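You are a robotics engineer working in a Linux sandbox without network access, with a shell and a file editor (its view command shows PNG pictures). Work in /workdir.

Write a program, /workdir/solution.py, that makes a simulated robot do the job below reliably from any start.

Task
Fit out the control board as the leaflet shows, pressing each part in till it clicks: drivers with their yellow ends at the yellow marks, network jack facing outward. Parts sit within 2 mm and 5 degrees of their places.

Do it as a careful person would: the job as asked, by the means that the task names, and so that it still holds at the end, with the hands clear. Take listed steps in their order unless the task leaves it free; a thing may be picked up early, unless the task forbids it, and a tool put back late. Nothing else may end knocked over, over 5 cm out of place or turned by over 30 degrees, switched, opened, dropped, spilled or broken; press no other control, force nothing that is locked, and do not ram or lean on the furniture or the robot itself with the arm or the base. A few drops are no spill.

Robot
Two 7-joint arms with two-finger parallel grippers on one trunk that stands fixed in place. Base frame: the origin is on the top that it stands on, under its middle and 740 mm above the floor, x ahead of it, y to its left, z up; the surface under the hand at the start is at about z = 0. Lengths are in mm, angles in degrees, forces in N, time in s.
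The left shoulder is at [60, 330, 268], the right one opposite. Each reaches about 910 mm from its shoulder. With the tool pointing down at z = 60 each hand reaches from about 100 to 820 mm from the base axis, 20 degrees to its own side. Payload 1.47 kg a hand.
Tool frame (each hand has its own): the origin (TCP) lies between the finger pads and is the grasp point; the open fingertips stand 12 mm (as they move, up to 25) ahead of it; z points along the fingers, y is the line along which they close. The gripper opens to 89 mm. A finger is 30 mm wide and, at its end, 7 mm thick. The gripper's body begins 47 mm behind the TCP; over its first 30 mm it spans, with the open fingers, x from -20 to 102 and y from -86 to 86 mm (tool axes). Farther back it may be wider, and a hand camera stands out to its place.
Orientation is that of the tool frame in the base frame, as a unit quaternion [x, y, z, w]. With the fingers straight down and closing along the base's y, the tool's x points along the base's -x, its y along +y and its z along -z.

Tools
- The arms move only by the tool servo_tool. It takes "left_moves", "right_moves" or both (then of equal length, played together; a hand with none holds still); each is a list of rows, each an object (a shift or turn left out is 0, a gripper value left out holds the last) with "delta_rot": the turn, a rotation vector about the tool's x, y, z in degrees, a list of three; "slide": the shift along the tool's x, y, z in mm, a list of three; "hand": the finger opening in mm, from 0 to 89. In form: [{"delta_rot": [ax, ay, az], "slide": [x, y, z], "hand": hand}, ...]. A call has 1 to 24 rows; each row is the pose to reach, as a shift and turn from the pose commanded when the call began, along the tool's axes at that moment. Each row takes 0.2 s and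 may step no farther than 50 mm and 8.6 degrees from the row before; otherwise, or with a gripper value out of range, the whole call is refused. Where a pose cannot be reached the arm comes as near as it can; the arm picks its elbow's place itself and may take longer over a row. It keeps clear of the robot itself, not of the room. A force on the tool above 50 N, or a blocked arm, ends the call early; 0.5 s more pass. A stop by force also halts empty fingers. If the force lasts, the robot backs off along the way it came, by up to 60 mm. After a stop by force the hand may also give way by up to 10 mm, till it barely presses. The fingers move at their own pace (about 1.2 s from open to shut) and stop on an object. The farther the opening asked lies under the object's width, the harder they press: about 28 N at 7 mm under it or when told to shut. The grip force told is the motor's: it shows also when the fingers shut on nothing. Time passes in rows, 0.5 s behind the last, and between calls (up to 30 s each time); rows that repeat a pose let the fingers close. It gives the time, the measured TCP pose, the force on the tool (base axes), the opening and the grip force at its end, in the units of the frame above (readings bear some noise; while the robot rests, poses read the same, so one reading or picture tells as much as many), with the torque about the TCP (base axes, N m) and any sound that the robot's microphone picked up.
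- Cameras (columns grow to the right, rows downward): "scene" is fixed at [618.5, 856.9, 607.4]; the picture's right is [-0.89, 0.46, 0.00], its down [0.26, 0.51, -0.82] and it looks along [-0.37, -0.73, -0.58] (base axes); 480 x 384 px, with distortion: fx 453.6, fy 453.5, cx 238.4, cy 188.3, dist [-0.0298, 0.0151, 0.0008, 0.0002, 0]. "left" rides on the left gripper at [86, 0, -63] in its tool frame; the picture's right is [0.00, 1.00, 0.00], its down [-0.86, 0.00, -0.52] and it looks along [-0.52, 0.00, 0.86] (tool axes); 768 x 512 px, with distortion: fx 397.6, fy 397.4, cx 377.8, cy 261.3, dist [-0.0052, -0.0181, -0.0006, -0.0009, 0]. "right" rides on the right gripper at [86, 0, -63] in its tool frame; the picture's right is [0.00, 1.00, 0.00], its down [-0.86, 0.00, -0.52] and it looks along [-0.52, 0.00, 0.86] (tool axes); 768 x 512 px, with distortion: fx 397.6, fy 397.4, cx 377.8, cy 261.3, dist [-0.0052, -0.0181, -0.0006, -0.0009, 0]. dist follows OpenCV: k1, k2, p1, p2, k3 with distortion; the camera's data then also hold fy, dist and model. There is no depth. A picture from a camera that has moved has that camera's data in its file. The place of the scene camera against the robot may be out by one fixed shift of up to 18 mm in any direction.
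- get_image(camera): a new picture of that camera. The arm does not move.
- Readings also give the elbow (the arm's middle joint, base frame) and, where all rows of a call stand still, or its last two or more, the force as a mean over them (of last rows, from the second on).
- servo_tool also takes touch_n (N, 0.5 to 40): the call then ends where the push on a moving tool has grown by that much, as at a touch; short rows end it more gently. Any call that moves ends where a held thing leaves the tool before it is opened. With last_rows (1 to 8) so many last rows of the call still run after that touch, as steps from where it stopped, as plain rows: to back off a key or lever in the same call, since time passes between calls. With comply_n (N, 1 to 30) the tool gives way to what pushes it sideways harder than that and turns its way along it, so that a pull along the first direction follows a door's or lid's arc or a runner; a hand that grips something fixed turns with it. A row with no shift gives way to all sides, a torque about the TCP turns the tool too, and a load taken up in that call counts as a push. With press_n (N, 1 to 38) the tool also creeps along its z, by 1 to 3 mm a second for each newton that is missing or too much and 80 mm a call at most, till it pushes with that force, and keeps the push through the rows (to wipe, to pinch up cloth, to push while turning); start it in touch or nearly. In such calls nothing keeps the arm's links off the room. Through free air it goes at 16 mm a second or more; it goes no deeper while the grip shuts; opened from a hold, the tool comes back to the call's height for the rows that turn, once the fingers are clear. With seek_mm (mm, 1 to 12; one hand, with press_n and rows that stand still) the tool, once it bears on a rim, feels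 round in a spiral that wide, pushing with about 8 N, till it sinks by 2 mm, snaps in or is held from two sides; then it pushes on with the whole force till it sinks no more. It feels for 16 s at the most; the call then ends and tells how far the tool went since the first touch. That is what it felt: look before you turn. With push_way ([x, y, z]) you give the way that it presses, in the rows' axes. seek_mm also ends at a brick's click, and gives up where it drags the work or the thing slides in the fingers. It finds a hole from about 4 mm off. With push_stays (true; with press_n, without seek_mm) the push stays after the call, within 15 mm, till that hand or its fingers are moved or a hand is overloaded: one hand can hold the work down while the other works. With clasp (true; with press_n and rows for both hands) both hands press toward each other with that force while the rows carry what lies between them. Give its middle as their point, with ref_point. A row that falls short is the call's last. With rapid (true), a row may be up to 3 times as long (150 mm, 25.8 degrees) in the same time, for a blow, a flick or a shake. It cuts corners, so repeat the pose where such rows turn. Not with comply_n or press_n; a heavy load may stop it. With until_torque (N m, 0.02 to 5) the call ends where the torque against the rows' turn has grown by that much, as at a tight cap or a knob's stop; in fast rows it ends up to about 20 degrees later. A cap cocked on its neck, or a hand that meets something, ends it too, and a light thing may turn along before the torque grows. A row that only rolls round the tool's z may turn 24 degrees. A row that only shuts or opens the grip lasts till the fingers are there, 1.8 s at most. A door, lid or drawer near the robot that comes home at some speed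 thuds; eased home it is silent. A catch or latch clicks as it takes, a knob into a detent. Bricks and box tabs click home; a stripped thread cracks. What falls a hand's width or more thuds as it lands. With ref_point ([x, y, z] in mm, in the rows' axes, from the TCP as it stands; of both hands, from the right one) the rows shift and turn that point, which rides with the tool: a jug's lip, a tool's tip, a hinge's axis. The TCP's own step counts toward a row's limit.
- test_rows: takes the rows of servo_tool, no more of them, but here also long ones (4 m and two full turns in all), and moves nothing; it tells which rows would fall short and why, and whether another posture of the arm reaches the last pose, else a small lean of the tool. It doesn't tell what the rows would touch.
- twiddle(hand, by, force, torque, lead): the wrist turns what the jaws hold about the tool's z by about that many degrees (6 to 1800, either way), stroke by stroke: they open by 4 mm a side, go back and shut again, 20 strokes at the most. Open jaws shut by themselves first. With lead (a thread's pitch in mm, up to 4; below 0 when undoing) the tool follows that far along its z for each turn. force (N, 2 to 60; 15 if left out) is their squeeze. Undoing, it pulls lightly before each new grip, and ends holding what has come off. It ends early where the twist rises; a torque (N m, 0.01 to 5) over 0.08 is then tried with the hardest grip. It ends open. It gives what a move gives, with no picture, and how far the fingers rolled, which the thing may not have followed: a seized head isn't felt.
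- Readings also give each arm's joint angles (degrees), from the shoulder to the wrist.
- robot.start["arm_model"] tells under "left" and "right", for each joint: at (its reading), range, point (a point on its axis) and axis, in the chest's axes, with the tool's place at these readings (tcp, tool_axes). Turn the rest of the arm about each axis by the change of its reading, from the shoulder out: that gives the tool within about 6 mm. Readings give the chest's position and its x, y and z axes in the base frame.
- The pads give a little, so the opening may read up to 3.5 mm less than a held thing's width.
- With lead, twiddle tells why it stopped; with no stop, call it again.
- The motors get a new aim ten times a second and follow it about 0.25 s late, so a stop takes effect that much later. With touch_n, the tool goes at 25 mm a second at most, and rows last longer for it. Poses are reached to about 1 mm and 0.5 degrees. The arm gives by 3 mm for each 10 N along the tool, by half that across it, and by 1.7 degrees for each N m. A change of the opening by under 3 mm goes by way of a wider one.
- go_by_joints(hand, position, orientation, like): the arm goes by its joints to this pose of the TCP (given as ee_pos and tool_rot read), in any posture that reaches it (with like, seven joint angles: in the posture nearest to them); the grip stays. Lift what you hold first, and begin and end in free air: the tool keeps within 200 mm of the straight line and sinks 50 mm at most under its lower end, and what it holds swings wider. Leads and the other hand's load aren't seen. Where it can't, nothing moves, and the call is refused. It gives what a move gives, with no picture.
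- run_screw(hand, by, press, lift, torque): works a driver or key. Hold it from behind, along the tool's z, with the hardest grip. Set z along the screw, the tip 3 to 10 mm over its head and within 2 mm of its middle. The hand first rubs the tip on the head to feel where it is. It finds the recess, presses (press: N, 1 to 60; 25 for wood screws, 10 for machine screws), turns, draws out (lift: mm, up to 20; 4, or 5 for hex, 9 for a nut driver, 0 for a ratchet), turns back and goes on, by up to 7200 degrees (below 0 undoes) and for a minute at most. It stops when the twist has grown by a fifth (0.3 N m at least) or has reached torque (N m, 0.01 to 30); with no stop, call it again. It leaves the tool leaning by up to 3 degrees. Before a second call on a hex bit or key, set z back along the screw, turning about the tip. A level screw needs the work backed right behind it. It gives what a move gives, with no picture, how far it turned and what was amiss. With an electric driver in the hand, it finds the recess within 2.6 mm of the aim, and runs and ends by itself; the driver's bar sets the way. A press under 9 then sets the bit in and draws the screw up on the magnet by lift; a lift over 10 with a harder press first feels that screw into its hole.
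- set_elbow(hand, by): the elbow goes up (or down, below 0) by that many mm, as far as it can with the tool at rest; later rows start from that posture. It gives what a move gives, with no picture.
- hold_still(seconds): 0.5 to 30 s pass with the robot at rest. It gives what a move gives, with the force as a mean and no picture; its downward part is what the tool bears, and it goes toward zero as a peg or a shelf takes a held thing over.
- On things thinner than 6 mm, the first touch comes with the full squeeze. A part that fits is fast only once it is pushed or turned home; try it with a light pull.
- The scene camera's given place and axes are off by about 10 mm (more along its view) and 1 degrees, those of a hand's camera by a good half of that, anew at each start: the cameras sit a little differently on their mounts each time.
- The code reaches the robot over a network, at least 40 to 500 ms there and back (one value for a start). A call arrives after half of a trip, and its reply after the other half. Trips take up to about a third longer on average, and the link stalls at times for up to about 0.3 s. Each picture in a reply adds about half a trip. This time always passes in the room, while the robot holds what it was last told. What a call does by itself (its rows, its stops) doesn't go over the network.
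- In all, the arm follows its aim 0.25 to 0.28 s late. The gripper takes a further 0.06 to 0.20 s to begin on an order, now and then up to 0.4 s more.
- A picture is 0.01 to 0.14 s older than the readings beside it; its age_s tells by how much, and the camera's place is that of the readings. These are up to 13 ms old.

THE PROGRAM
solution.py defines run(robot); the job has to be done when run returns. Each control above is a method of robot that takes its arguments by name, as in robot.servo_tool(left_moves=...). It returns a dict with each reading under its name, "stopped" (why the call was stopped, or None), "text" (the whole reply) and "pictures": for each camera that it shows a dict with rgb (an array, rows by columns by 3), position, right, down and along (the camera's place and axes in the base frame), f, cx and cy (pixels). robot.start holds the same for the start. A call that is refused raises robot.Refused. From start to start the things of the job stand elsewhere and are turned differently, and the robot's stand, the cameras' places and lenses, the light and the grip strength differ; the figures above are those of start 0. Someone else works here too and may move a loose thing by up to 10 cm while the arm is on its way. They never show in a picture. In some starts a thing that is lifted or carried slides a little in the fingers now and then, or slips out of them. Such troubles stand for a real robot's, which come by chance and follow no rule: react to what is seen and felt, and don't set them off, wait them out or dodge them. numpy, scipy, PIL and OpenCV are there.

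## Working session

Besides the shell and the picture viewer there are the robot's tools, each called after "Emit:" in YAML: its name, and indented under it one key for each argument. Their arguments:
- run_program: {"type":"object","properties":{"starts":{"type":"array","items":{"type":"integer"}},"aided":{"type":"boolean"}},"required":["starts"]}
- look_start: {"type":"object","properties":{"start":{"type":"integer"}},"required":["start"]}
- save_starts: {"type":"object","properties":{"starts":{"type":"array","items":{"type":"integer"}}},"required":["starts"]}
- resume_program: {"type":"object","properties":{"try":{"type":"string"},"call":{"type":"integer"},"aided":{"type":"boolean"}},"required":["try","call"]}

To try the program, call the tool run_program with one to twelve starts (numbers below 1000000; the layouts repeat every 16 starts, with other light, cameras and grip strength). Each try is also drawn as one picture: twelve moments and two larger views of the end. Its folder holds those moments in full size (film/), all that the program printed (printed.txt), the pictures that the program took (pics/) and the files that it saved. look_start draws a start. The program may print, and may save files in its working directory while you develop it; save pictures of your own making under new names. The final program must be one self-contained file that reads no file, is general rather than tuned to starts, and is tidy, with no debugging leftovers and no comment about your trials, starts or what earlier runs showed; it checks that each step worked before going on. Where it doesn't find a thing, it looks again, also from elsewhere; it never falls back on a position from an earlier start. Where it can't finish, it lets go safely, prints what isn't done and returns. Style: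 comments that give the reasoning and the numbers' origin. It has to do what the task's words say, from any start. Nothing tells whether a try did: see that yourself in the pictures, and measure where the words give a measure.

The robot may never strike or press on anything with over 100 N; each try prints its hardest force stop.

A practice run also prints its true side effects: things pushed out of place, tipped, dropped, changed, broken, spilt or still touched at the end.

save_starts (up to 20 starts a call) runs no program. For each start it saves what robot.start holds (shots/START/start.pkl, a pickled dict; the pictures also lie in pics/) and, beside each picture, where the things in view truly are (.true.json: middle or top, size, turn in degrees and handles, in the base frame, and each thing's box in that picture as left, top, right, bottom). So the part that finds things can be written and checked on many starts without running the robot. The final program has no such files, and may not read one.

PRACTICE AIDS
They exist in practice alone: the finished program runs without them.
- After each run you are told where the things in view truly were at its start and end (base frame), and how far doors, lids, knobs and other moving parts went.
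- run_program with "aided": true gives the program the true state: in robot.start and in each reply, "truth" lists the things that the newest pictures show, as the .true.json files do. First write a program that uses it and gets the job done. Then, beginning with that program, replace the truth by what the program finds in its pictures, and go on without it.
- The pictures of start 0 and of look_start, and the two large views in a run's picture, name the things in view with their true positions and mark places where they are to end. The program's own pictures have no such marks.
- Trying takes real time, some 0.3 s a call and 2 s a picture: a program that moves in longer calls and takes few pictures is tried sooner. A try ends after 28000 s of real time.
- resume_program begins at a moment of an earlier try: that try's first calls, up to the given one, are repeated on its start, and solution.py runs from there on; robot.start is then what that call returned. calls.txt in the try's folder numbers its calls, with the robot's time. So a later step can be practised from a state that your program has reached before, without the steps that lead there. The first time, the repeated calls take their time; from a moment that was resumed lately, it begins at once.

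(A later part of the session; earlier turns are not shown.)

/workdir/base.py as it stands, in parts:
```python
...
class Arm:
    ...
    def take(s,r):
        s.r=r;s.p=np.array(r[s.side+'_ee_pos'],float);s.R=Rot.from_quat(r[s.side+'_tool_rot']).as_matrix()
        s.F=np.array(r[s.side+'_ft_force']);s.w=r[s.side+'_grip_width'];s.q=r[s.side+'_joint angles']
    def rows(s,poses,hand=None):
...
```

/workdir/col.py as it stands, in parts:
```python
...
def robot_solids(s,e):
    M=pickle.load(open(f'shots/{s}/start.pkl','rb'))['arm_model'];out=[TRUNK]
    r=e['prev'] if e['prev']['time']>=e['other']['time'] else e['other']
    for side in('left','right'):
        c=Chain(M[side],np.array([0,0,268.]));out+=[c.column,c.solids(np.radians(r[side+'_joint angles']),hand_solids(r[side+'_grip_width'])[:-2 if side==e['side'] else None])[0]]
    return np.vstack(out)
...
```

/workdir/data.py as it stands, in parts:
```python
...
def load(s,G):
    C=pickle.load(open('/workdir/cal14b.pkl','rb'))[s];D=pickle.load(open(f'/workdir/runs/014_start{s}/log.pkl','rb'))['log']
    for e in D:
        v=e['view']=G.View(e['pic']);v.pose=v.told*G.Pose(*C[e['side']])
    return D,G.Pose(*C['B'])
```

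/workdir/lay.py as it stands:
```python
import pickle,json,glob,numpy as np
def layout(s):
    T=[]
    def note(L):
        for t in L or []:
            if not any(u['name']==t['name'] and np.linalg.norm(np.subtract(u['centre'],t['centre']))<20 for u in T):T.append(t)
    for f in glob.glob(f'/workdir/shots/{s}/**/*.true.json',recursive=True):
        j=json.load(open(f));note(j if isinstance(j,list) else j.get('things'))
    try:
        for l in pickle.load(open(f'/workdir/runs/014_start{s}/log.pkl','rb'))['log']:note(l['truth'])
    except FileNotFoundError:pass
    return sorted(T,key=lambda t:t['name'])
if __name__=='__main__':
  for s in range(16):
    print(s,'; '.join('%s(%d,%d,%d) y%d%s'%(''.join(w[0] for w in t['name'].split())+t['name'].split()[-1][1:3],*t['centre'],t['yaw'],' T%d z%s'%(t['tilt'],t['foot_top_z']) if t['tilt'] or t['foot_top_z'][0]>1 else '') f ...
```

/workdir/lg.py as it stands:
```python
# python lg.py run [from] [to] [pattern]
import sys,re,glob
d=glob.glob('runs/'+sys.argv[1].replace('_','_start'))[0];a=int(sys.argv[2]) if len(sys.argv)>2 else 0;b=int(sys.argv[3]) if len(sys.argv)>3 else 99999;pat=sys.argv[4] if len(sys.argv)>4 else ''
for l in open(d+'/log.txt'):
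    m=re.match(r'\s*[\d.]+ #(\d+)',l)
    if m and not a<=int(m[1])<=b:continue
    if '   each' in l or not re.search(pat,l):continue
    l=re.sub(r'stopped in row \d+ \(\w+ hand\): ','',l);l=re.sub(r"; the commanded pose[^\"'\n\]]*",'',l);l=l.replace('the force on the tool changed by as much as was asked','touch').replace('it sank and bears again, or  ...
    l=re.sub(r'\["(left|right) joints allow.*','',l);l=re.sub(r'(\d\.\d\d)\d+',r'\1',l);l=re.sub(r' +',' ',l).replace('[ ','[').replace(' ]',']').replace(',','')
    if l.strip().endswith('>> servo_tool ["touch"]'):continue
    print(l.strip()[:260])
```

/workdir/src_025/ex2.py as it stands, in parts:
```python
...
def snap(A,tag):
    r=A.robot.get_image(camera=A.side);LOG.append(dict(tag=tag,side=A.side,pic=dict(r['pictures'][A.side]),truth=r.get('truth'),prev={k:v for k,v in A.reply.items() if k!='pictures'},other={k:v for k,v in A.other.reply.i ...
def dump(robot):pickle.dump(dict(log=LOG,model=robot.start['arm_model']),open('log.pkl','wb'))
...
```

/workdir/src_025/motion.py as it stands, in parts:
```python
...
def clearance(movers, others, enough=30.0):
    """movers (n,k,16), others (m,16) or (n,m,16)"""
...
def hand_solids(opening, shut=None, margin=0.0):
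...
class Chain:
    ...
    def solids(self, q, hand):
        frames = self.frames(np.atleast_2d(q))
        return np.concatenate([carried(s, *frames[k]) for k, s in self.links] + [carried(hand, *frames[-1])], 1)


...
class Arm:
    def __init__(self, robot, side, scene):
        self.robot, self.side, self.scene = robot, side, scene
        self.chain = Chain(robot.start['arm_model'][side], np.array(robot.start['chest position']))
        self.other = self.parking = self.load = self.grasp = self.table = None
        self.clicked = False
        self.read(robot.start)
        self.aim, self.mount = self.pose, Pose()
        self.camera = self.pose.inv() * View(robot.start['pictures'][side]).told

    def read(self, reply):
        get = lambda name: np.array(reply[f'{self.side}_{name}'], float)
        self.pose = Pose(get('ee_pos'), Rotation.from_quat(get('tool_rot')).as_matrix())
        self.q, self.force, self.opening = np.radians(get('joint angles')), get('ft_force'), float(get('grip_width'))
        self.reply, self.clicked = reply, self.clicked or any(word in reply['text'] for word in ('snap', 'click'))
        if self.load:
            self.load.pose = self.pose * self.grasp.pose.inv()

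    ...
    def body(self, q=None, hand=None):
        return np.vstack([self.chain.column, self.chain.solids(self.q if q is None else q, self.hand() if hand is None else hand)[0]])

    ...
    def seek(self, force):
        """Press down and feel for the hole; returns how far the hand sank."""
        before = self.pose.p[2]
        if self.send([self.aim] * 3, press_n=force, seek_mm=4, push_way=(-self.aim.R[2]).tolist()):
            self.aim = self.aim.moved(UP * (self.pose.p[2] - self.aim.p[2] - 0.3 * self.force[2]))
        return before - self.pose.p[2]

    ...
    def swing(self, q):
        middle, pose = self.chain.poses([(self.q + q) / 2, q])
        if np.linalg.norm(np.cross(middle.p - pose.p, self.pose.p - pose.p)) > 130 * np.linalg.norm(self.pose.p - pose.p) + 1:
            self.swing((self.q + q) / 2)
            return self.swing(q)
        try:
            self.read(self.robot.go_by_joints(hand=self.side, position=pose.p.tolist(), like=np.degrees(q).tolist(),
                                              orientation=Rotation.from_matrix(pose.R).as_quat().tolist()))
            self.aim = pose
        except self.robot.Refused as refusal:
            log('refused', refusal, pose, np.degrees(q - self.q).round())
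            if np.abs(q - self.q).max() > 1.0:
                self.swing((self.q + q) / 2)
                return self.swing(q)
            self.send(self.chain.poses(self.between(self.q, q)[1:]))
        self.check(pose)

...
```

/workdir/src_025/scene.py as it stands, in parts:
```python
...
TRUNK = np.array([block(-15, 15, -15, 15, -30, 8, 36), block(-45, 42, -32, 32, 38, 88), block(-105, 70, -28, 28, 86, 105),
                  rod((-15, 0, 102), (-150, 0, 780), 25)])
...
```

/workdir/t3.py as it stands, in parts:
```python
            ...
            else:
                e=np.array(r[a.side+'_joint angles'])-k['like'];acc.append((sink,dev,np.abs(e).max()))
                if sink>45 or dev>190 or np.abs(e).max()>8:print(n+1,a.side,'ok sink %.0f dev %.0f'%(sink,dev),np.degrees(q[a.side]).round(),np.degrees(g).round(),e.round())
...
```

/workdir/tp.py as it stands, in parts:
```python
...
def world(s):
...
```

View /workdir/runs/025_start21/film.png

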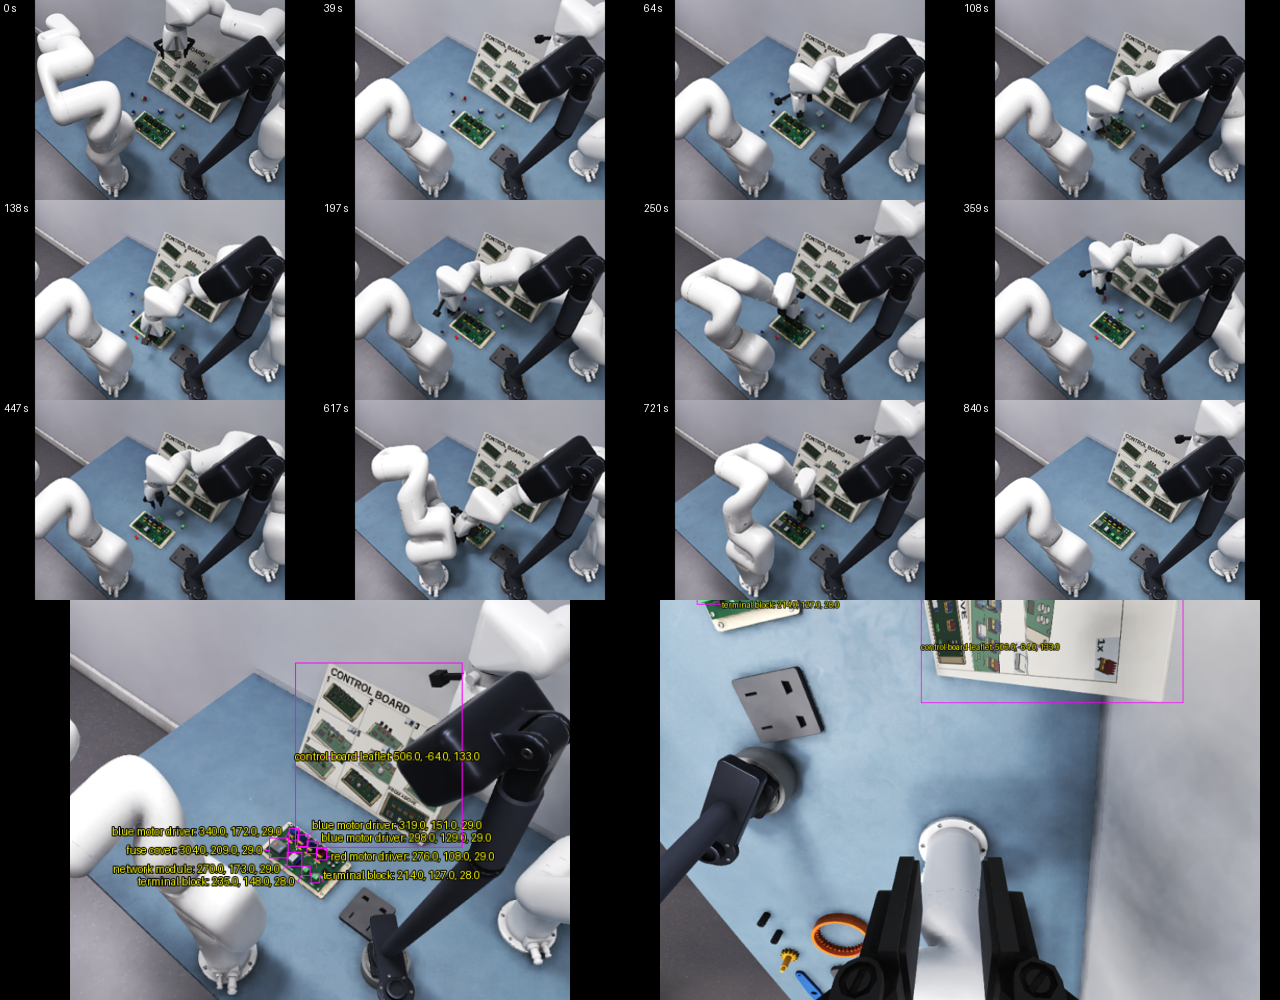

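```bash
cd /workdir && python lg.py 025_20 255 345 | grep -v 'twin\|identify\|confirm' | cut -c1-250 | head -44; grep -h 'out of reach, appr' runs/025_start20/log.txt | sed -E 's/.*\(row [0-9]: //' | cut -c1-90; echo; python lg.py 025_21 48 66 | cut -c1-250;  echo; python lg.py 025_25 205 236 | cut -c1-250
```

```text
439.8 #255 entry 6.5 [-0.05 0.16 8.85 -0.04 0.2 -0.08] [-0.1 0.5 0.7]
443.6 #256 >> servo_tool ['the left tool went since the first touch: [0.5 -0.4 -4.4]' 'heard: snap' 'sank']
443.6 #256 pressed [1.05 -0.44 0.15 0.48 0.85 0.17] [-1. 0. 1.3] True
447.8 #260 ===== red fuse (-68 -28 2.9)
447.8 #260 plan red fuse (7.9 'r c2.8 w18.4 a14 b3.3 lev0.4 sp5 tilt0 tcp[24.2 0. -3.7] q[78. 42. 0. 91. 0. 47. 4.] ' 'l c2.7 w4.7 a128 b6.5 lev0.0 sp3 tilt0 tcp[0. 3.5 37.4] q[8. -7. 0. 158. 0. 29. -37.] ')
462.8 #268 >> servo_tool ["right hand out of reach approached as far as the arm can: row 1 (row 1: the arm would meet the robot's body; short by 21.0 mm and 0.0 degrees)"]
463.8 #269 >> servo_tool ["right hand out of reach approached as far as the arm can: row 1 (row 1: the arm would meet the robot's body; short by 22.0 mm and 0.0 degrees)"]
463.8 #269 TROUBLE the right hand did not arrive: out of reach
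463.8 #269 ===== red fuse (-68 -28 2.9)
470.6 #274 plan red fuse (10.0 'r c5.0 w18.4 a14 b3.0 lev0.1 sp5 tilt0 tcp[-24.2 0. -3.7] q[78. 42. 0. 91. 0. 47. 4.] ' 'l c2.7 w4.7 a128 b6.5 lev0.0 sp3 tilt0 tcp[0. 3.5 37.4] q[8. -7. 0. 158. 0. 29. 143.] ')
470.6 #274 shift red fuse r c2.8 w19.0 a24 b2.5 lev0.8 sp5 tilt15 tcp[-26.5 0. 16.3] q[78. 38. 0. 103. -3. 24. 6.] r c0.8 w19.0 a24 b2.5 lev0.8 sp5 tilt15 tcp[-26.5 0. 16.3] q[77. 13. 0. 139. 26. 35. -125.]
480.0 #278 >> servo_tool ["right hand out of reach approached as far as the arm can: row 1 (row 1: the arm would meet the robot's body; short by 20.0 mm and 0.0 degrees)"]
481.0 #279 >> servo_tool ["right hand out of reach approached as far as the arm can: row 1 (row 1: the arm would meet the robot's body; short by 21.0 mm and 0.0 degrees)"]
481.0 #279 TROUBLE the right hand did not arrive: out of reach
481.0 #279 ===== red fuse (-68 -28 2.9)
488.1 #284 plan red fuse (10.0 'r c4.9 w18.4 a14 b3.0 lev0.1 sp5 tilt0 tcp[-24.2 0. -3.7] q[78. 42. 0. 91. 0. 47. 4.] ' 'l c2.7 w4.7 a128 b6.5 lev0.0 sp3 tilt0 tcp[0. 3.5 37.4] q[8. -7. 0. 158. 0. 29. 143.] ')
488.1 #284 shift red fuse r c4.1 w19.0 a45 b3.9 lev0.1 sp5 tilt0 tcp[-23.7 0. 10.3] q[78. 45. 0. 87. 0. 49. 4.] r c0.0 w19.0 a45 b3.9 lev0.1 sp5 tilt0 tcp[-23.7 0. 10.3] q[72. 0. 0. 157. -0. 22. -18.]
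496.8 #287 >> servo_tool ["right hand out of reach approached as far as the arm can: row 2 (row 2: the arm would meet the robot's body; short by 3.0 mm and 0.0 degrees)"]
497.8 #288 >> servo_tool ["right hand out of reach approached as far as the arm can: row 1 (row 1: the arm would meet the robot's body; short by 3.0 mm and 0.0 degrees)"]
504.9 #294 >> servo_tool ["right hand out of reach approached as far as the arm can: row 1 (row 1: the arm would meet the robot's body; short by 21.0 mm and 0.0 degrees)"]
505.9 #295 >> servo_tool ["right hand out of reach approached as far as the arm can: row 1 (row 1: the arm would meet the robot's body; short by 23.0 mm and 0.0 degrees)"]
505.9 #295 TROUBLE the right hand did not arrive: out of reach
505.9 #295 ===== red fuse (-68 -28 2.9)
512.5 #300 plan red fuse (11.9 'r c6.8 w18.4 a14 b3.3 lev0.4 sp5 tilt0 tcp[24.2 0. -3.7] q[78. 42. 0. 91. 0. 47. 4.] ' 'l c2.7 w4.7 a128 b6.5 lev0.0 sp3 tilt0 tcp[0. 3.5 37.4] q[8. -7. 0. 158. 0. 29. -37.] ')
512.5 #300 shift red fuse l c4.2 w19.0 a15 b2.5 lev0.8 sp5 tilt45 tcp[26.9 0. 9.5] q[63. -7. 0. 172. -35. 57. 167.] l c1.5 w19.0 a15 b2.5 lev0.8 sp5 tilt45 tcp[26.9 0. 9.5] q[60. 17. 0. 138. 23. 68. -167.]
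537.2 #313 closed left 19.3 19.0 [-0.54 0. -0.09] [-0.3 0.2 0.5]
539.0 #314 lifted [-0.2 0.6 -0.1] 19.3
540.2 #316 refused it found no way there; nothing moved [121.4 70.2 74.3] [150. -45. -180.] [-7. 31. 1. -34. 50. 5. -325.]
540.2 #317 refused it found no way there; nothing moved [146.6 194.8 75.9] [-66.6 41.4 -178.9] [-3. 16. 0. -17. 25. 2. -162.]
546.0 #320 refused it found no way there; nothing moved [121.4 70.2 74.3] [150. -45. -180.] [-2. 16. -0. -17. 25. 2. -162.]
551.4 #323 TRUE in hand [11.83 5.27 77.15] tilt 88/88 yaw -10/-30
551.4 #323 refit [0.02 -0.1 0.01 0. 0.01 -0.] -230 302 0.05
553.0 #324 >> servo_tool ['the held thing left the tool']
556.1 #326 ===== red fuse (-68 -28 2.9)
558.1 #328 nothing at [120. 71.31 9.]
566.7 #334 plan red fuse (8.7 'r c3.6 w18.4 a14 b3.0 lev0.1 sp5 tilt0 tcp[-24.2 0. -3.7] q[87. 15. 0. 136. 0. 28. 97.] ' 'l c2.7 w4.7 a128 b6.5 lev0.0 sp3 tilt0 tcp[0. 3.5 37.4] q[8. -7. 0. 158. 0. 29. -37.] ')
the arm would meet the robot's body; short by 21.0 mm and 0.0 degrees)"]
the arm would meet the robot's body; short by 22.0 mm and 0.0 degrees)"]
the arm would meet the robot's body; short by 20.0 mm and 0.0 degrees)"]
the arm would meet the robot's body; short by 21.0 mm and 0.0 degrees)"]
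the arm would meet the robot's body; short by 3.0 mm and 0.0 degrees)"]
the arm would meet the robot's body; short by 3.0 mm and 0.0 degrees)"]
the arm would meet the robot's body; short by 21.0 mm and 0.0 degrees)"]
the arm would meet the robot's body; short by 23.0 mm and 0.0 degrees)"]

94.8 #48 identify [289.33 69.41 8.97] blue fuse [288.9 77.6 1.8] [-43.7 88.1 -0.] score 195 area 484 support 0.24
94.8 #48 plan red fuse (10.6 'r c5.1 w4.7 a50 b4.1 lev1.0 sp2 tilt15 tcp[0. -3.7 42.] q[65. 42. 0. 86. 11. 64. 36.] [-15. 5. 0.]' 'r c5.5 w4.7 a50 b4.1 lev1.0 sp3 tilt15 tcp[0. -3.7 42.] q[70. 41. 0. 86. -16. 60. -56.] ')
94.8 #48 shift red fuse r c1.4 w4.7 a86 b6.2 lev2.6 sp5 tilt0 tcp[0. -10.8 37.8] q[69. 33. 0. 103. -0. 44. -134.] [-15. 5. 0.] r c0.0 w4.7 a86 b6.2 lev2.6 sp5 tilt0 tcp[0. -10.8 37.8] q[51. -3. 0. 158. 0. 24. -9.]
102.5 #50 confirm red fuse [0.11 -0.03 0.34 -0.08 -1.18 1.01] off 0.23 score 123 area 99 support 0.73
115.4 #58 closed right 5.1 4.7 [-0.39 0. 0.03] [0. -0.5 -0.3]
123.4 #62 TROUBLE the right hand did not arrive: out of reach
129.1 #66 identify [316.01 95.71 9.17] blue fuse [314.9 71.8 20.] [-76.6 -88. -2.1] score 220 area 567 support 0.14
129.1 #66 plan blue fuse (10.5 'r c4.6 w4.7 a27 b4.2 lev7.1 sp2 tilt0 tcp[0. 20.1 37.7] q[74. 22. 0. 121. 0. 37. -80.] [-18. 18. 0.]' 'r c6.0 w4.7 a27 b4.2 lev7.1 sp5 tilt0 tcp[0. 20.1 37.7] q[64. 32. 0. 102. 0. 45. 109.] ')
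129.1 #66 drag blue fuse r c4.0 w4.7 a17 b3.3 lev7.7 sp3 tilt7 tcp[0. 18.5 39.7] q[72. 21. 0. 122. 12. 37. -92.] [-18. 18. 0.] [-6. 6. 0.]

409.3 #205 confirm network module [-0.12 0.11 -0.57 -0.25 -0.04 -0.] off 0.16 score 478 area 624 support 0.71
409.3 #205 ===== blue fuse (-48 -28 2.9)
409.3 #205 plan blue fuse (7.8 'l c2.9 w4.7 a41 b3.2 lev3.4 sp4 tilt1 tcp[0. -12.4 40.8] q[20. 4. 0. 147. 1. 30. 116.] [15. -7. 0.]' 'l c4.9 w4.7 a41 b3.2 lev3.4 sp5 tilt0 tcp[0. -12.4 40.8] q[9. -12. 0. 162. -0. 30. -36.] ')
415.2 #207 confirm blue fuse [0.39 0.11 0.1 -0.78 -0.32 0.35] off 0.41 score 82 area 99 support 0.62
429.9 #216 closed left 5.1 4.7 [-0.17 -0. -0.47] [0.6 0. 0.5]
432.7 #217 slid [-0.4 0.7 -0.2] 5.1
434.6 #218 lifted [-0.4 -0.4 -0.4] 5.1
440.1 #221 TRUE in hand [0.83 -0.44 -0.3] tilt 6/0 yaw 45/-135
440.1 #221 refit [0.14 -0.12 0.15 -0.03 0.08 0.01] 41 100 0.33
446.0 #224 entry 6.5 [0.06 0.02 9.01 -0.15 -0.15 0.29] [-0.6 0. 0.9]
451.1 #225 >> servo_tool ['the left tool went since the first touch: [0.1 -0.8 -7.4]' 'sank']
451.1 #225 pressed [1.76 -0.68 -1.99 -0.33 -1.19 0.5] [0.4 0.6 1.4] False
453.8 #228 TRUE in hand [-0.09 0.14 -2.5] tilt 1/0 yaw 45/-135
453.8 #228 refit [-0.08 0.21 -0.1 -0.02 0.18 0.] 30 100 0.59
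```

```bash
cd /workdir && cat > calls.py <<'E'
# python calls.py RUN_START from to
import pickle,sys,numpy as np
np.set_printoptions(precision=1,suppress=True,linewidth=250)
R=pickle.load(open('/workdir/runs/%s/rec.pkl'%sys.argv[1].replace('_','_start'),'rb'))['calls']
for i in range(int(sys.argv[2])-1,int(sys.argv[3])):
    n,k,r=R[i]
    if isinstance(r,str) or n=='get_image':print(i+1,n,r if isinstance(r,str) else '');continue
    s=k.get('hand') or ('left' if 'left_moves' in k else 'right')
    print(i+1,n[:5],s[0],*[(len(b),np.round(b[-1]['slide'],1).tolist(),b[-1].get('hand')) if 'moves' in a else f'{a}={b}' for a,b in k.items() if a not in('like','orientation','position','hand','push_way')],'->',r[s+'_ee_pos'],'F',r[s+'_ft_force'],r[s+'_grip_width'],np.round(r[s+'_joint angles']).astype(int),(r['stopped'] or '')[20:70])
E
python calls.py 025_21 56 64; python lg.py 025_21 66 80 | cut -c1-200; python - <<'E'
import sys;sys.path[:0]=['/workdir/src','/workdir']
from tp import *
import glob
J=world(4);print(np.degrees(J.arms[0].chain.limits).round(),np.degrees(J.arms[1].chain.limits).round())
for d in sorted(glob.glob('runs/0[12]*_start*/rec.pkl')):
    D=pickle.load(open(d,'rb'))
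    for i,(n,k,r) in enumerate(D['calls']):
        if isinstance(r,dict) and 'would meet' in r['text'] and 'approached' in r['text']:
            a=J.arms['right_moves' in k];a.read(r);a.other.read(r)
            S=a.chain.solids(a.q,hand_solids(round(a.opening)))[0];O=np.vstack([TRUNK,a.other.body(hand=hand_solids(round(a.other.opening))),a.chain.column])
            G=np.array([[clearance(s[None,None],o[None],99.)[0] for o in O] for s in S]);G[:4,-2:]=99
            best=[(*map(int,np.unravel_index(j,G.shape)),round(G.flat[j])) for j in np.argsort(G.ravel())[:3]]
            print(d[5:-8],i+1,a.side,a.pose.p,r['text'].split('would meet ')[1][:40].split('\n')[0],best)
E
```

```text
56 servo r (2, [0.2, -0.2, 0.6], None) touch_n=8 -> [265.5, 204.8, 45.7] F [-0.3, 0.0, -0.8] 14.7 [  69   33    0  103    0   44 -134] 
57 servo r (2, [-0.7, 0.1, -0.1], None) touch_n=8 -> [266.6, 206.1, 45.8] F [0.1, -0.8, -0.3] 14.7 [  69   33    0  103    0   44 -135] 
58 servo r (2, [0.0, 0.0, 0.0], 0.0) -> [266.7, 205.8, 45.5] F [0.0, -0.5, -0.3] 5.1 [  69   33    0  103    0   44 -135] 
59 servo r (9, [11.6, 11.0, -0.0], None) touch_n=14 -> [261.4, 208.2, 45.3] F [10.2, -3.9, 0.1] 5.1 [  70   33   -1  103   -1   44 -133] 
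60 servo r (7, [8.1, 6.4, -0.6], None) touch_n=14 -> [242.6, 213.9, 46.8] F [0.0, -0.3, -0.7] 5.1 [  72   33   -1  102    2   45 -134] 
61 servo r (2, [0.0, 0.0, 0.0], 14.7) -> [242.5, 213.9, 46.6] F [0.3, 0.4, -1.1] 14.7 [  72   33   -1  102    2   45 -134] 
62 servo r (2, [0.0, 0.0, -55.0], None) -> [243.2, 212.5, 100.8] F [0.5, 0.3, -0.3] 14.7 [  71   28    0  101    1   51 -134] 
63 go_by r -> [303.9, 95.8, 108.4] F [0.2, 0.6, 0.4] 14.7 [  65   13   -5  122    2   45 -121] 
64 get_image 
129.1 #66 identify [316.01 95.71 9.17] blue fuse [314.9 71.8 20.] [-76.6 -88. -2.1] score 220 area 567 support 0.14
129.1 #66 plan blue fuse (10.5 'r c4.6 w4.7 a27 b4.2 lev7.1 sp2 tilt0 tcp[0. 20.1 37.7] q[74. 22. 0. 121. 0. 37. -80.] [-18. 18. 0.]' 'r c6.0 w4.7 a27 b4.2 lev7.1 sp5 tilt0 tcp[0. 20.1 37.7] q[64. 32.
129.1 #66 drag blue fuse r c4.0 w4.7 a17 b3.3 lev7.7 sp3 tilt7 tcp[0. 18.5 39.7] q[72. 21. 0. 122. 12. 37. -92.] [-18. 18. 0.] [-6. 6. 0.]
135.3 #68 confirm blue fuse [0.15 0.18 0.31 -0.57 -1.02 -0.77] off 0.29 score 74 area 100 support 0.62
148.5 #76 closed right 5.2 4.7 [-0.43 -0. -0.59] [0.1 1.3 -0.5]
152.5 #78 slid [7.3 -4.6 2.] 5.2
[[-170. -111. -170.   38. -170.   14. -170.]
 [ 170.  113.  170.  176.  170.  173.  170.]] [[-170. -111. -170.   38. -170.   14. -170.]
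 [ 170.  113.  170.  176.  170.  173.  170.]]
020_start10 374 right [136.5 232.5  72.3] the other arm; short by 10.0 mm and 0.0  [(5, 6, 12), (15, 4, 14), (5, 7, 14)]
025_start20 268 right [188.1 269.8  50.5] the robot's body; short by 21.0 mm and 0 [(4, 6, 26), (5, 6, 29), (12, 4, 30)]
025_start20 269 right [188.1 269.8  50.5] the robot's body; short by 22.0 mm and 0 [(4, 6, 26), (5, 6, 29), (12, 4, 30)]
025_start20 278 right [193.4 283.   51.8] the robot's body; short by 20.0 mm and 0 [(12, 4, 31), (14, 4, 36), (14, 6, 42)]
025_start20 279 right [193.4 283.   51.8] the robot's body; short by 21.0 mm and 0 [(12, 4, 31), (14, 4, 36), (14, 6, 42)]
025_start20 287 right [192.7 284.8  53.6] the robot's body; short by 3.0 mm and 0. [(4, 6, 20), (5, 6, 23), (14, 6, 24)]
025_start20 288 right [192.5 284.1  52.7] the robot's body; short by 3.0 mm and 0. [(4, 6, 21), (5, 6, 23), (14, 6, 24)]
025_start20 294 right [192.5 284.1  52.6] the robot's body; short by 21.0 mm and 0 [(4, 6, 21), (5, 6, 23), (14, 6, 24)]
025_start20 295 right [192.5 284.1  52.6] the robot's body; short by 23.0 mm and 0 [(4, 6, 21), (5, 6, 23), (14, 6, 24)]
```

```bash
cd /workdir && ls && wc -l src/*.py && cat build.py && cat src/g.py src/models.py
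```

```text
__pycache__
an1.py
avg.py
avg2.py
ba.py
ba2.py
base.py
build.py
cal.py
cal14.pkl
cal14.py
cal14b.pkl
cal14b.py
calls.py
cam.py
col.npy
col.py
col2.py
collect.py
colplot.py
crops.py
data.py
dbg.py
dev.py
ev.py
ex.py
ex3.py
fitboard.py
fitparts.py
fp2.py
geo.py
h.pkl
lab.pkl
lab.py
lay.py
lg.py
mont.py
o1.py
o1.txt
o2.txt
old_motion.py
pics
rect.py
replay.py
runs
shots
show.py
solution.py
src
src_025
start0
t1.py
t2.py
t3.py
t4.py
th.py
th2.py
th3.py
th4.py
th5.py
tp.py
ts.py
tv.py
v
    65 src/edges.py
    40 src/ex2.py
   121 src/g.py
   448 src/job.py
    86 src/models.py
   286 src/motion.py
   260 src/plan.py
   307 src/scene.py
   247 src/vision.py
  1860 total
import re,sys
parts=[open(f'/workdir/src/{n}.py').read() for n in 'g models edges vision motion scene plan job'.split()]
src='\n\n'.join(re.sub(r'^from (g|models|edges|vision|motion|scene|plan|job) import \*\n','',p,flags=re.M).strip('\n')+'\n' for p in parts)
src='import sys;sys.path[:0]=["/workdir"];import dev\n'+src+'\n_run=run\ndef run(robot):dev.wrap(robot,_run,globals())\n'
open('/workdir/solution.py','w').write(src)
import numpy as np, cv2
from functools import cache, cached_property
from itertools import islice, product, takewhile
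from scipy.spatial.transform import Rotation

UP = np.array([0.0, 0.0, 1.0])


def unit(v):
    v = np.asarray(v, float)
    return v / np.linalg.norm(v, axis=-1, keepdims=True)


def turn(vector):
    return Rotation.from_rotvec(vector, degrees=True).as_matrix()


class Pose:
    def __init__(self, p=(0, 0, 0), R=np.eye(3)):
        self.p, self.R = np.array(p, float), np.array(R, float)

    def __mul__(self, other):
        return Pose(self.p + self.R @ other.p, self.R @ other.R)

    def __call__(self, points):
        return np.asarray(points, float) @ self.R.T + self.p

    def inv(self):
        return Pose(-self.R.T @ self.p, self.R.T)

    def moved(self, change):
        return Pose(self.p + change[:3], turn(change[3:]) @ self.R if len(change) > 3 else self.R)

    def since(self, other):
        return np.r_[self.p - other.p, Rotation.from_matrix(self.R @ other.R.T).as_rotvec(degrees=True)]

    def __repr__(self):
        return '%s %s' % (np.round(self.p, 1), np.round(Rotation.from_matrix(self.R).as_euler('ZYX', degrees=True), 1))


def block(x0, x1, y0, y1, z0, z1, radius=0.0):
    lo, hi = np.array([x0, y0, z0], float), np.array([x1, y1, z1], float)
    return np.r_[(lo + hi) / 2, np.eye(3).ravel(), np.abs(hi - lo) / 2, radius]


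def rod(a, b, radius):
    a, b = np.asarray(a, float), np.asarray(b, float)
    return np.r_[(a + b) / 2, np.linalg.svd([b - a])[2].ravel(), np.linalg.norm(b - a) / 2, 0, 0, radius]


def carried(solids, R, p):
    solids = np.asarray(solids, float).reshape(-1, 16)
    Rt = np.swapaxes(R, -1, -2)
    out = np.empty(Rt.shape[:-2] + solids.shape)
    out[..., :3] = solids[:, :3] @ Rt + np.asarray(p)[..., None, :]
    out[..., 3:12] = (solids[:, 3:12].reshape(-1, 3) @ Rt).reshape(out.shape[:-1] + (9,))
    out[..., 12:] = solids[:, 12:]
    return out


def cast(solids, origin, rays):
    """Depth, solid and face (0..2) that each ray meets first."""
    depth, which, face = np.full(len(rays), np.inf), np.full(len(rays), -1), np.zeros(len(rays), int)
    if not len(rays):
        return depth, which, face
    to, half = solids[:, :3] - origin, solids[:, 12:15] + solids[:, 15:]
    far, size = np.linalg.norm(to, axis=1), np.linalg.norm(half, axis=1)
    cone = np.where(far > size, np.arcsin(np.minimum(size / far, 1)), np.pi)
    middle = unit(rays.sum(0))
    spread = np.arccos(np.clip((rays @ middle).min(), -1, 1))
    for k in np.flatnonzero(np.arccos(np.clip(to @ middle / far, -1, 1)) <= cone + spread):
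        i = np.flatnonzero(rays @ to[k] >= far[k] * np.cos(cone[k]))
        axes = solids[k, 3:12].reshape(3, 3)
        pace = 1 / (axes @ rays[i].T + 1e-12)
        mid, reach = (axes @ to[k])[:, None] * pace, half[k, :, None] * np.abs(pace)
        enter = mid - reach
        near = enter.max(0)
        hit = (near < (mid + reach).min(0)) & (near > 0) & (near < depth[i])
        i = i[hit]
        depth[i], which[i], face[i] = near[hit], k, enter[:, hit].argmax(0)
    return depth, which, face


class View:
    def __init__(self, picture, mount=Pose()):
        self.rgb = picture['rgb']
        self.lens = (picture['f'], picture.get('fy', picture['f']), picture['cx'], picture['cy'], *picture.get('dist', [0] * 5))
        axes = np.array([picture['right'], picture['down'], picture['along']]).T
        self.told = Pose(picture['position'], Rotation.from_matrix(axes).as_matrix())
        self.pose = self.told * mount
        self.last = np.array(self.rgb.shape[1::-1]) - 1

    def project(self, points):
        fx, fy, cx, cy, k1, k2, p1, p2, k3 = self.lens
        local = (np.asarray(points) - self.pose.p) @ self.pose.R
        z = np.maximum(local[..., 2], 1e-3)
        x, y = local[..., 0] / z, local[..., 1] / z
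        r = np.minimum(x * x + y * y, 2.0)
        gain = 1 + r * (k1 + r * (k2 + r * k3)) + 2 * (p1 * y + p2 * x)
        return np.stack([(x * gain + p2 * r) * fx + cx, (y * gain + p1 * r) * fy + cy], -1)

    def rays(self, pixels):
        return undistort(self.lens, pixels) @ self.pose.R.T

    def on_level(self, pixels, z):
        rays = self.rays(pixels)
        return self.pose.p + rays * ((z - self.pose.p[2]) / rays[:, 2])[:, None]

    def inside(self, pixels, margin=0):
        return ((pixels > margin) & (pixels < self.last - margin)).all(-1)


def undistort(lens, pixels):
    fx, fy, cx, cy, *dist = lens
    flat = cv2.undistortPoints(np.asarray(pixels, float).reshape(-1, 1, 2), np.array([[fx, 0, cx], [0, fy, cy], [0, 0, 1]]), np.array(dist, float))
    return unit(np.c_[flat[:, 0], np.ones(len(flat))])


def log(*a):
    log.sink(*a)
log.sink=print
from g import *
from scipy.spatial import ConvexHull

MATERIALS = (UNKNOWN, TABLE, PCB, PLATE, BLACK, RACK, SHINY, MIRROR, PAPER, SMOKE, YELLOW, GREEN, NAVY, BLUE, SKY, RED) = range(16)


def box(material, x, y, width, length, z0, z1, sharp=True):
    return material, sharp, block(x - width / 2, x + width / 2, y - length / 2, y + length / 2, z0, z1)


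class Shape:
    def __init__(self, boxes, step):
        self.material, self.sharp, self.solids = (np.array(column) for column in zip(*boxes))
        self.step = step
        self.lo, self.hi = self.solids[:, :3] - self.solids[:, 12:15], self.solids[:, :3] + self.solids[:, 12:15]
        self.corners = np.concatenate([np.where(pick, self.hi, self.lo) for pick in product((0, 1), repeat=3)])
        self.bulk = block(*np.c_[self.lo.min(0), self.hi.max(0)].ravel())
        self.middle, self.radius = self.bulk[:3], np.linalg.norm(self.bulk[12:15])

    def spaced(self, lo, hi, step):
        n = max(1, round((hi - lo) / step))
        return lo + (np.arange(n) + 0.5) * (hi - lo) / n, (hi - lo) / n

    def buried(self, points):
        return ((points[:, None] > self.lo) & (points[:, None] < self.hi)).all(2).any(1)

    @cached_property
    def edges(self):
        """Pieces of edges: their middles and half their run."""
        middles, halves = [], []
        for lo, hi in zip(self.lo[self.sharp], self.hi[self.sharp]):
            for axis in np.flatnonzero(hi - lo > 2):
                places, length = self.spaced(lo[axis], hi[axis], self.step)
                for place, pick in product(places, product((0, 1), repeat=2)):
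                    middles.append(np.where(np.insert(pick, axis, 0), hi, lo))
                    middles[-1][axis] = place
                    halves.append(np.eye(3)[axis] * length / 2)
        _, first = np.unique(np.round(np.array(middles) * 2.1), axis=0, return_index=True)
        return np.array(middles)[first], np.array(halves)[first]

    @cached_property
    def skin(self):
        """Patches of the surface: middles, normals as long as the area, materials."""
        patches = []
        for lo, hi, material in zip(self.lo, self.hi, self.material):
            for axis, side in product(range(3), (-1, 1)):
                (first, a), (second, b) = (self.spaced(lo[k], hi[k], 0.7 * self.step) for k in np.delete(range(3), axis))
                level = (hi if side > 0 else lo)[axis] + 0.02 * side
                patches += [(*np.insert(place, axis, level), *np.eye(3)[axis] * side * a * b, material) for place in product(first, second) if a * b > 0.5]
        patches = np.array(patches)
        patches = patches[~self.buried(patches[:, :3]) & (patches[:, 6] != UNKNOWN)]
        return patches[:, :3], patches[:, 3:6], patches[:, 6].astype(int)


def driver(colour):
    return Shape([box(SHINY, 0, 0, 15.3, 20.4, 8.5, 10), box(YELLOW, 0, -7.85, 13.9, 4.3, 10, 14), box(colour, 0, 2.65, 14, 14.1, 10, 11.5, False)]
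                 + [box(colour, x, 2.65, 1.2, 14.1, 10, 21.7) for x in np.linspace(-6.4, 6.4, 5)]
                 + [box(BLACK, x, 0, 2.5, 20.4, 6, 8.5, False) for x in (-6.35, 6.35)]
                 + [box(UNKNOWN, x, 0, 0.7, 18.4, 0, 6, False) for x in (-6.35, 6.35)], 3.5)


def fuse(colour):
    return Shape([box(colour, 0, 0, 4, 18.4, 6.7, 17), box(colour, 0, 0, 4.7, 19, 17, 19)]
                 + [box(SHINY, 0, y, 0.8, 5.2, 0, 6.7) for y in (-4.65, 4.65)], 2.6)


NETWORK = Shape([box(NAVY, 0, 0, 24, 26, 8.5, 10), box(MIRROR, 0, -2.5, 15.7, 20.9, 10, 23.1, False), box(SHINY, 0, -2.5, 15.7, 20.9, 23.1, 23.4)]
                + [box(BLACK, x, 0, 2.5, 15.3, 6, 8.5, False) for x in (-10, 10)]
                + [box(UNKNOWN, x, 0, 0.7, 13.4, 0, 6, False) for x in (-10, 10)], 3.5)
TERMINAL = Shape([box(GREEN, 0, 0, 15.8, 12.7, 7.8, 21.6), box(GREEN, 0, -0.2, 14.4, 7, 0, 7.8)]
                 + [box(BLACK, x, -6, 4, 0.8, 10.6, 15.4) for x in (-3.8, 3.8)]
                 + [box(SHINY, x, 1, 3.8, 3.8, 21, 21.9) for x in (-3.8, 3.8)], 3)
COVER = Shape([box(SMOKE, 0, 0, 35.6, 27.5, 0, 25.7)], 4.5)
HOLLOW_COVER = Shape([box(SMOKE, 0, 0, 35.6, 27.5, 24.2, 25.7)] + [box(SMOKE, x, 0, 1.5, 27.5, 0, 25.7) for x in (-17.05, 17.05)]
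                     + [box(SMOKE, 0, y, 35.6, 1.5, 0, 25.7) for y in (-13, 13)], 4.5)
SHEET = Shape([box(PAPER, 0, 0.5, 420, 1, 0, 297)], 24)
LEANING = Pose([0, -96, 5.4], turn([-29.6, 0, 0]))
EASEL = np.array([block(-211, 211, -97, 97, 0, 5), block(-211, 211, -40, 97, 0, 90), block(-211, 211, 10, 97, 0, 180)])
RACK_SHAPE = Shape([box(RACK, 0, 0, 91.6, 95.6, 0, 12.8)], 12)
BOARD = Shape([box(PCB, 0, 0, 175.6, 103.7, -1.6, 0), box(PLATE, 0, 0, 204, 116, -15.6, -8.4),
               box(BLACK, -58, -27.9, 30.7, 22.8, 0, 9.1), box(BLACK, -8, -25.9, 25.5, 18, 0, 8.4), box(BLACK, 65, 0, 14.2, 14.2, 0, 0.45)]
              + [box(GREEN, u, -34, 19.8, 11.9, 0, 8.9) for u in (34, 64)]
              + [box(SHINY, u, v, 8, 8, 0, 10.5, False) for u in (62, 74) for v in (20, 33)]
              + [box(SHINY, u * 83, v * 47, 6, 6, 0, 2.5, False) for u in (-1, 1) for v in (-1, 1)]
              + [box(SHINY, u * 95, v * 48, 7, 7, -8.4, -6, False) for u in (-1, 1) for v in (-1, 1)]
              + [part for u in (-57, -27, 3, 33) for part in (box(BLACK, u, 23.9, 17.9, 24, 0, 8.3), box(YELLOW, u, 9.6, 18.1, 4.1, 0, 0.1), box(SHINY, u, 46.15, 12.5, 4.8, 0, 6.6))], 6)
```

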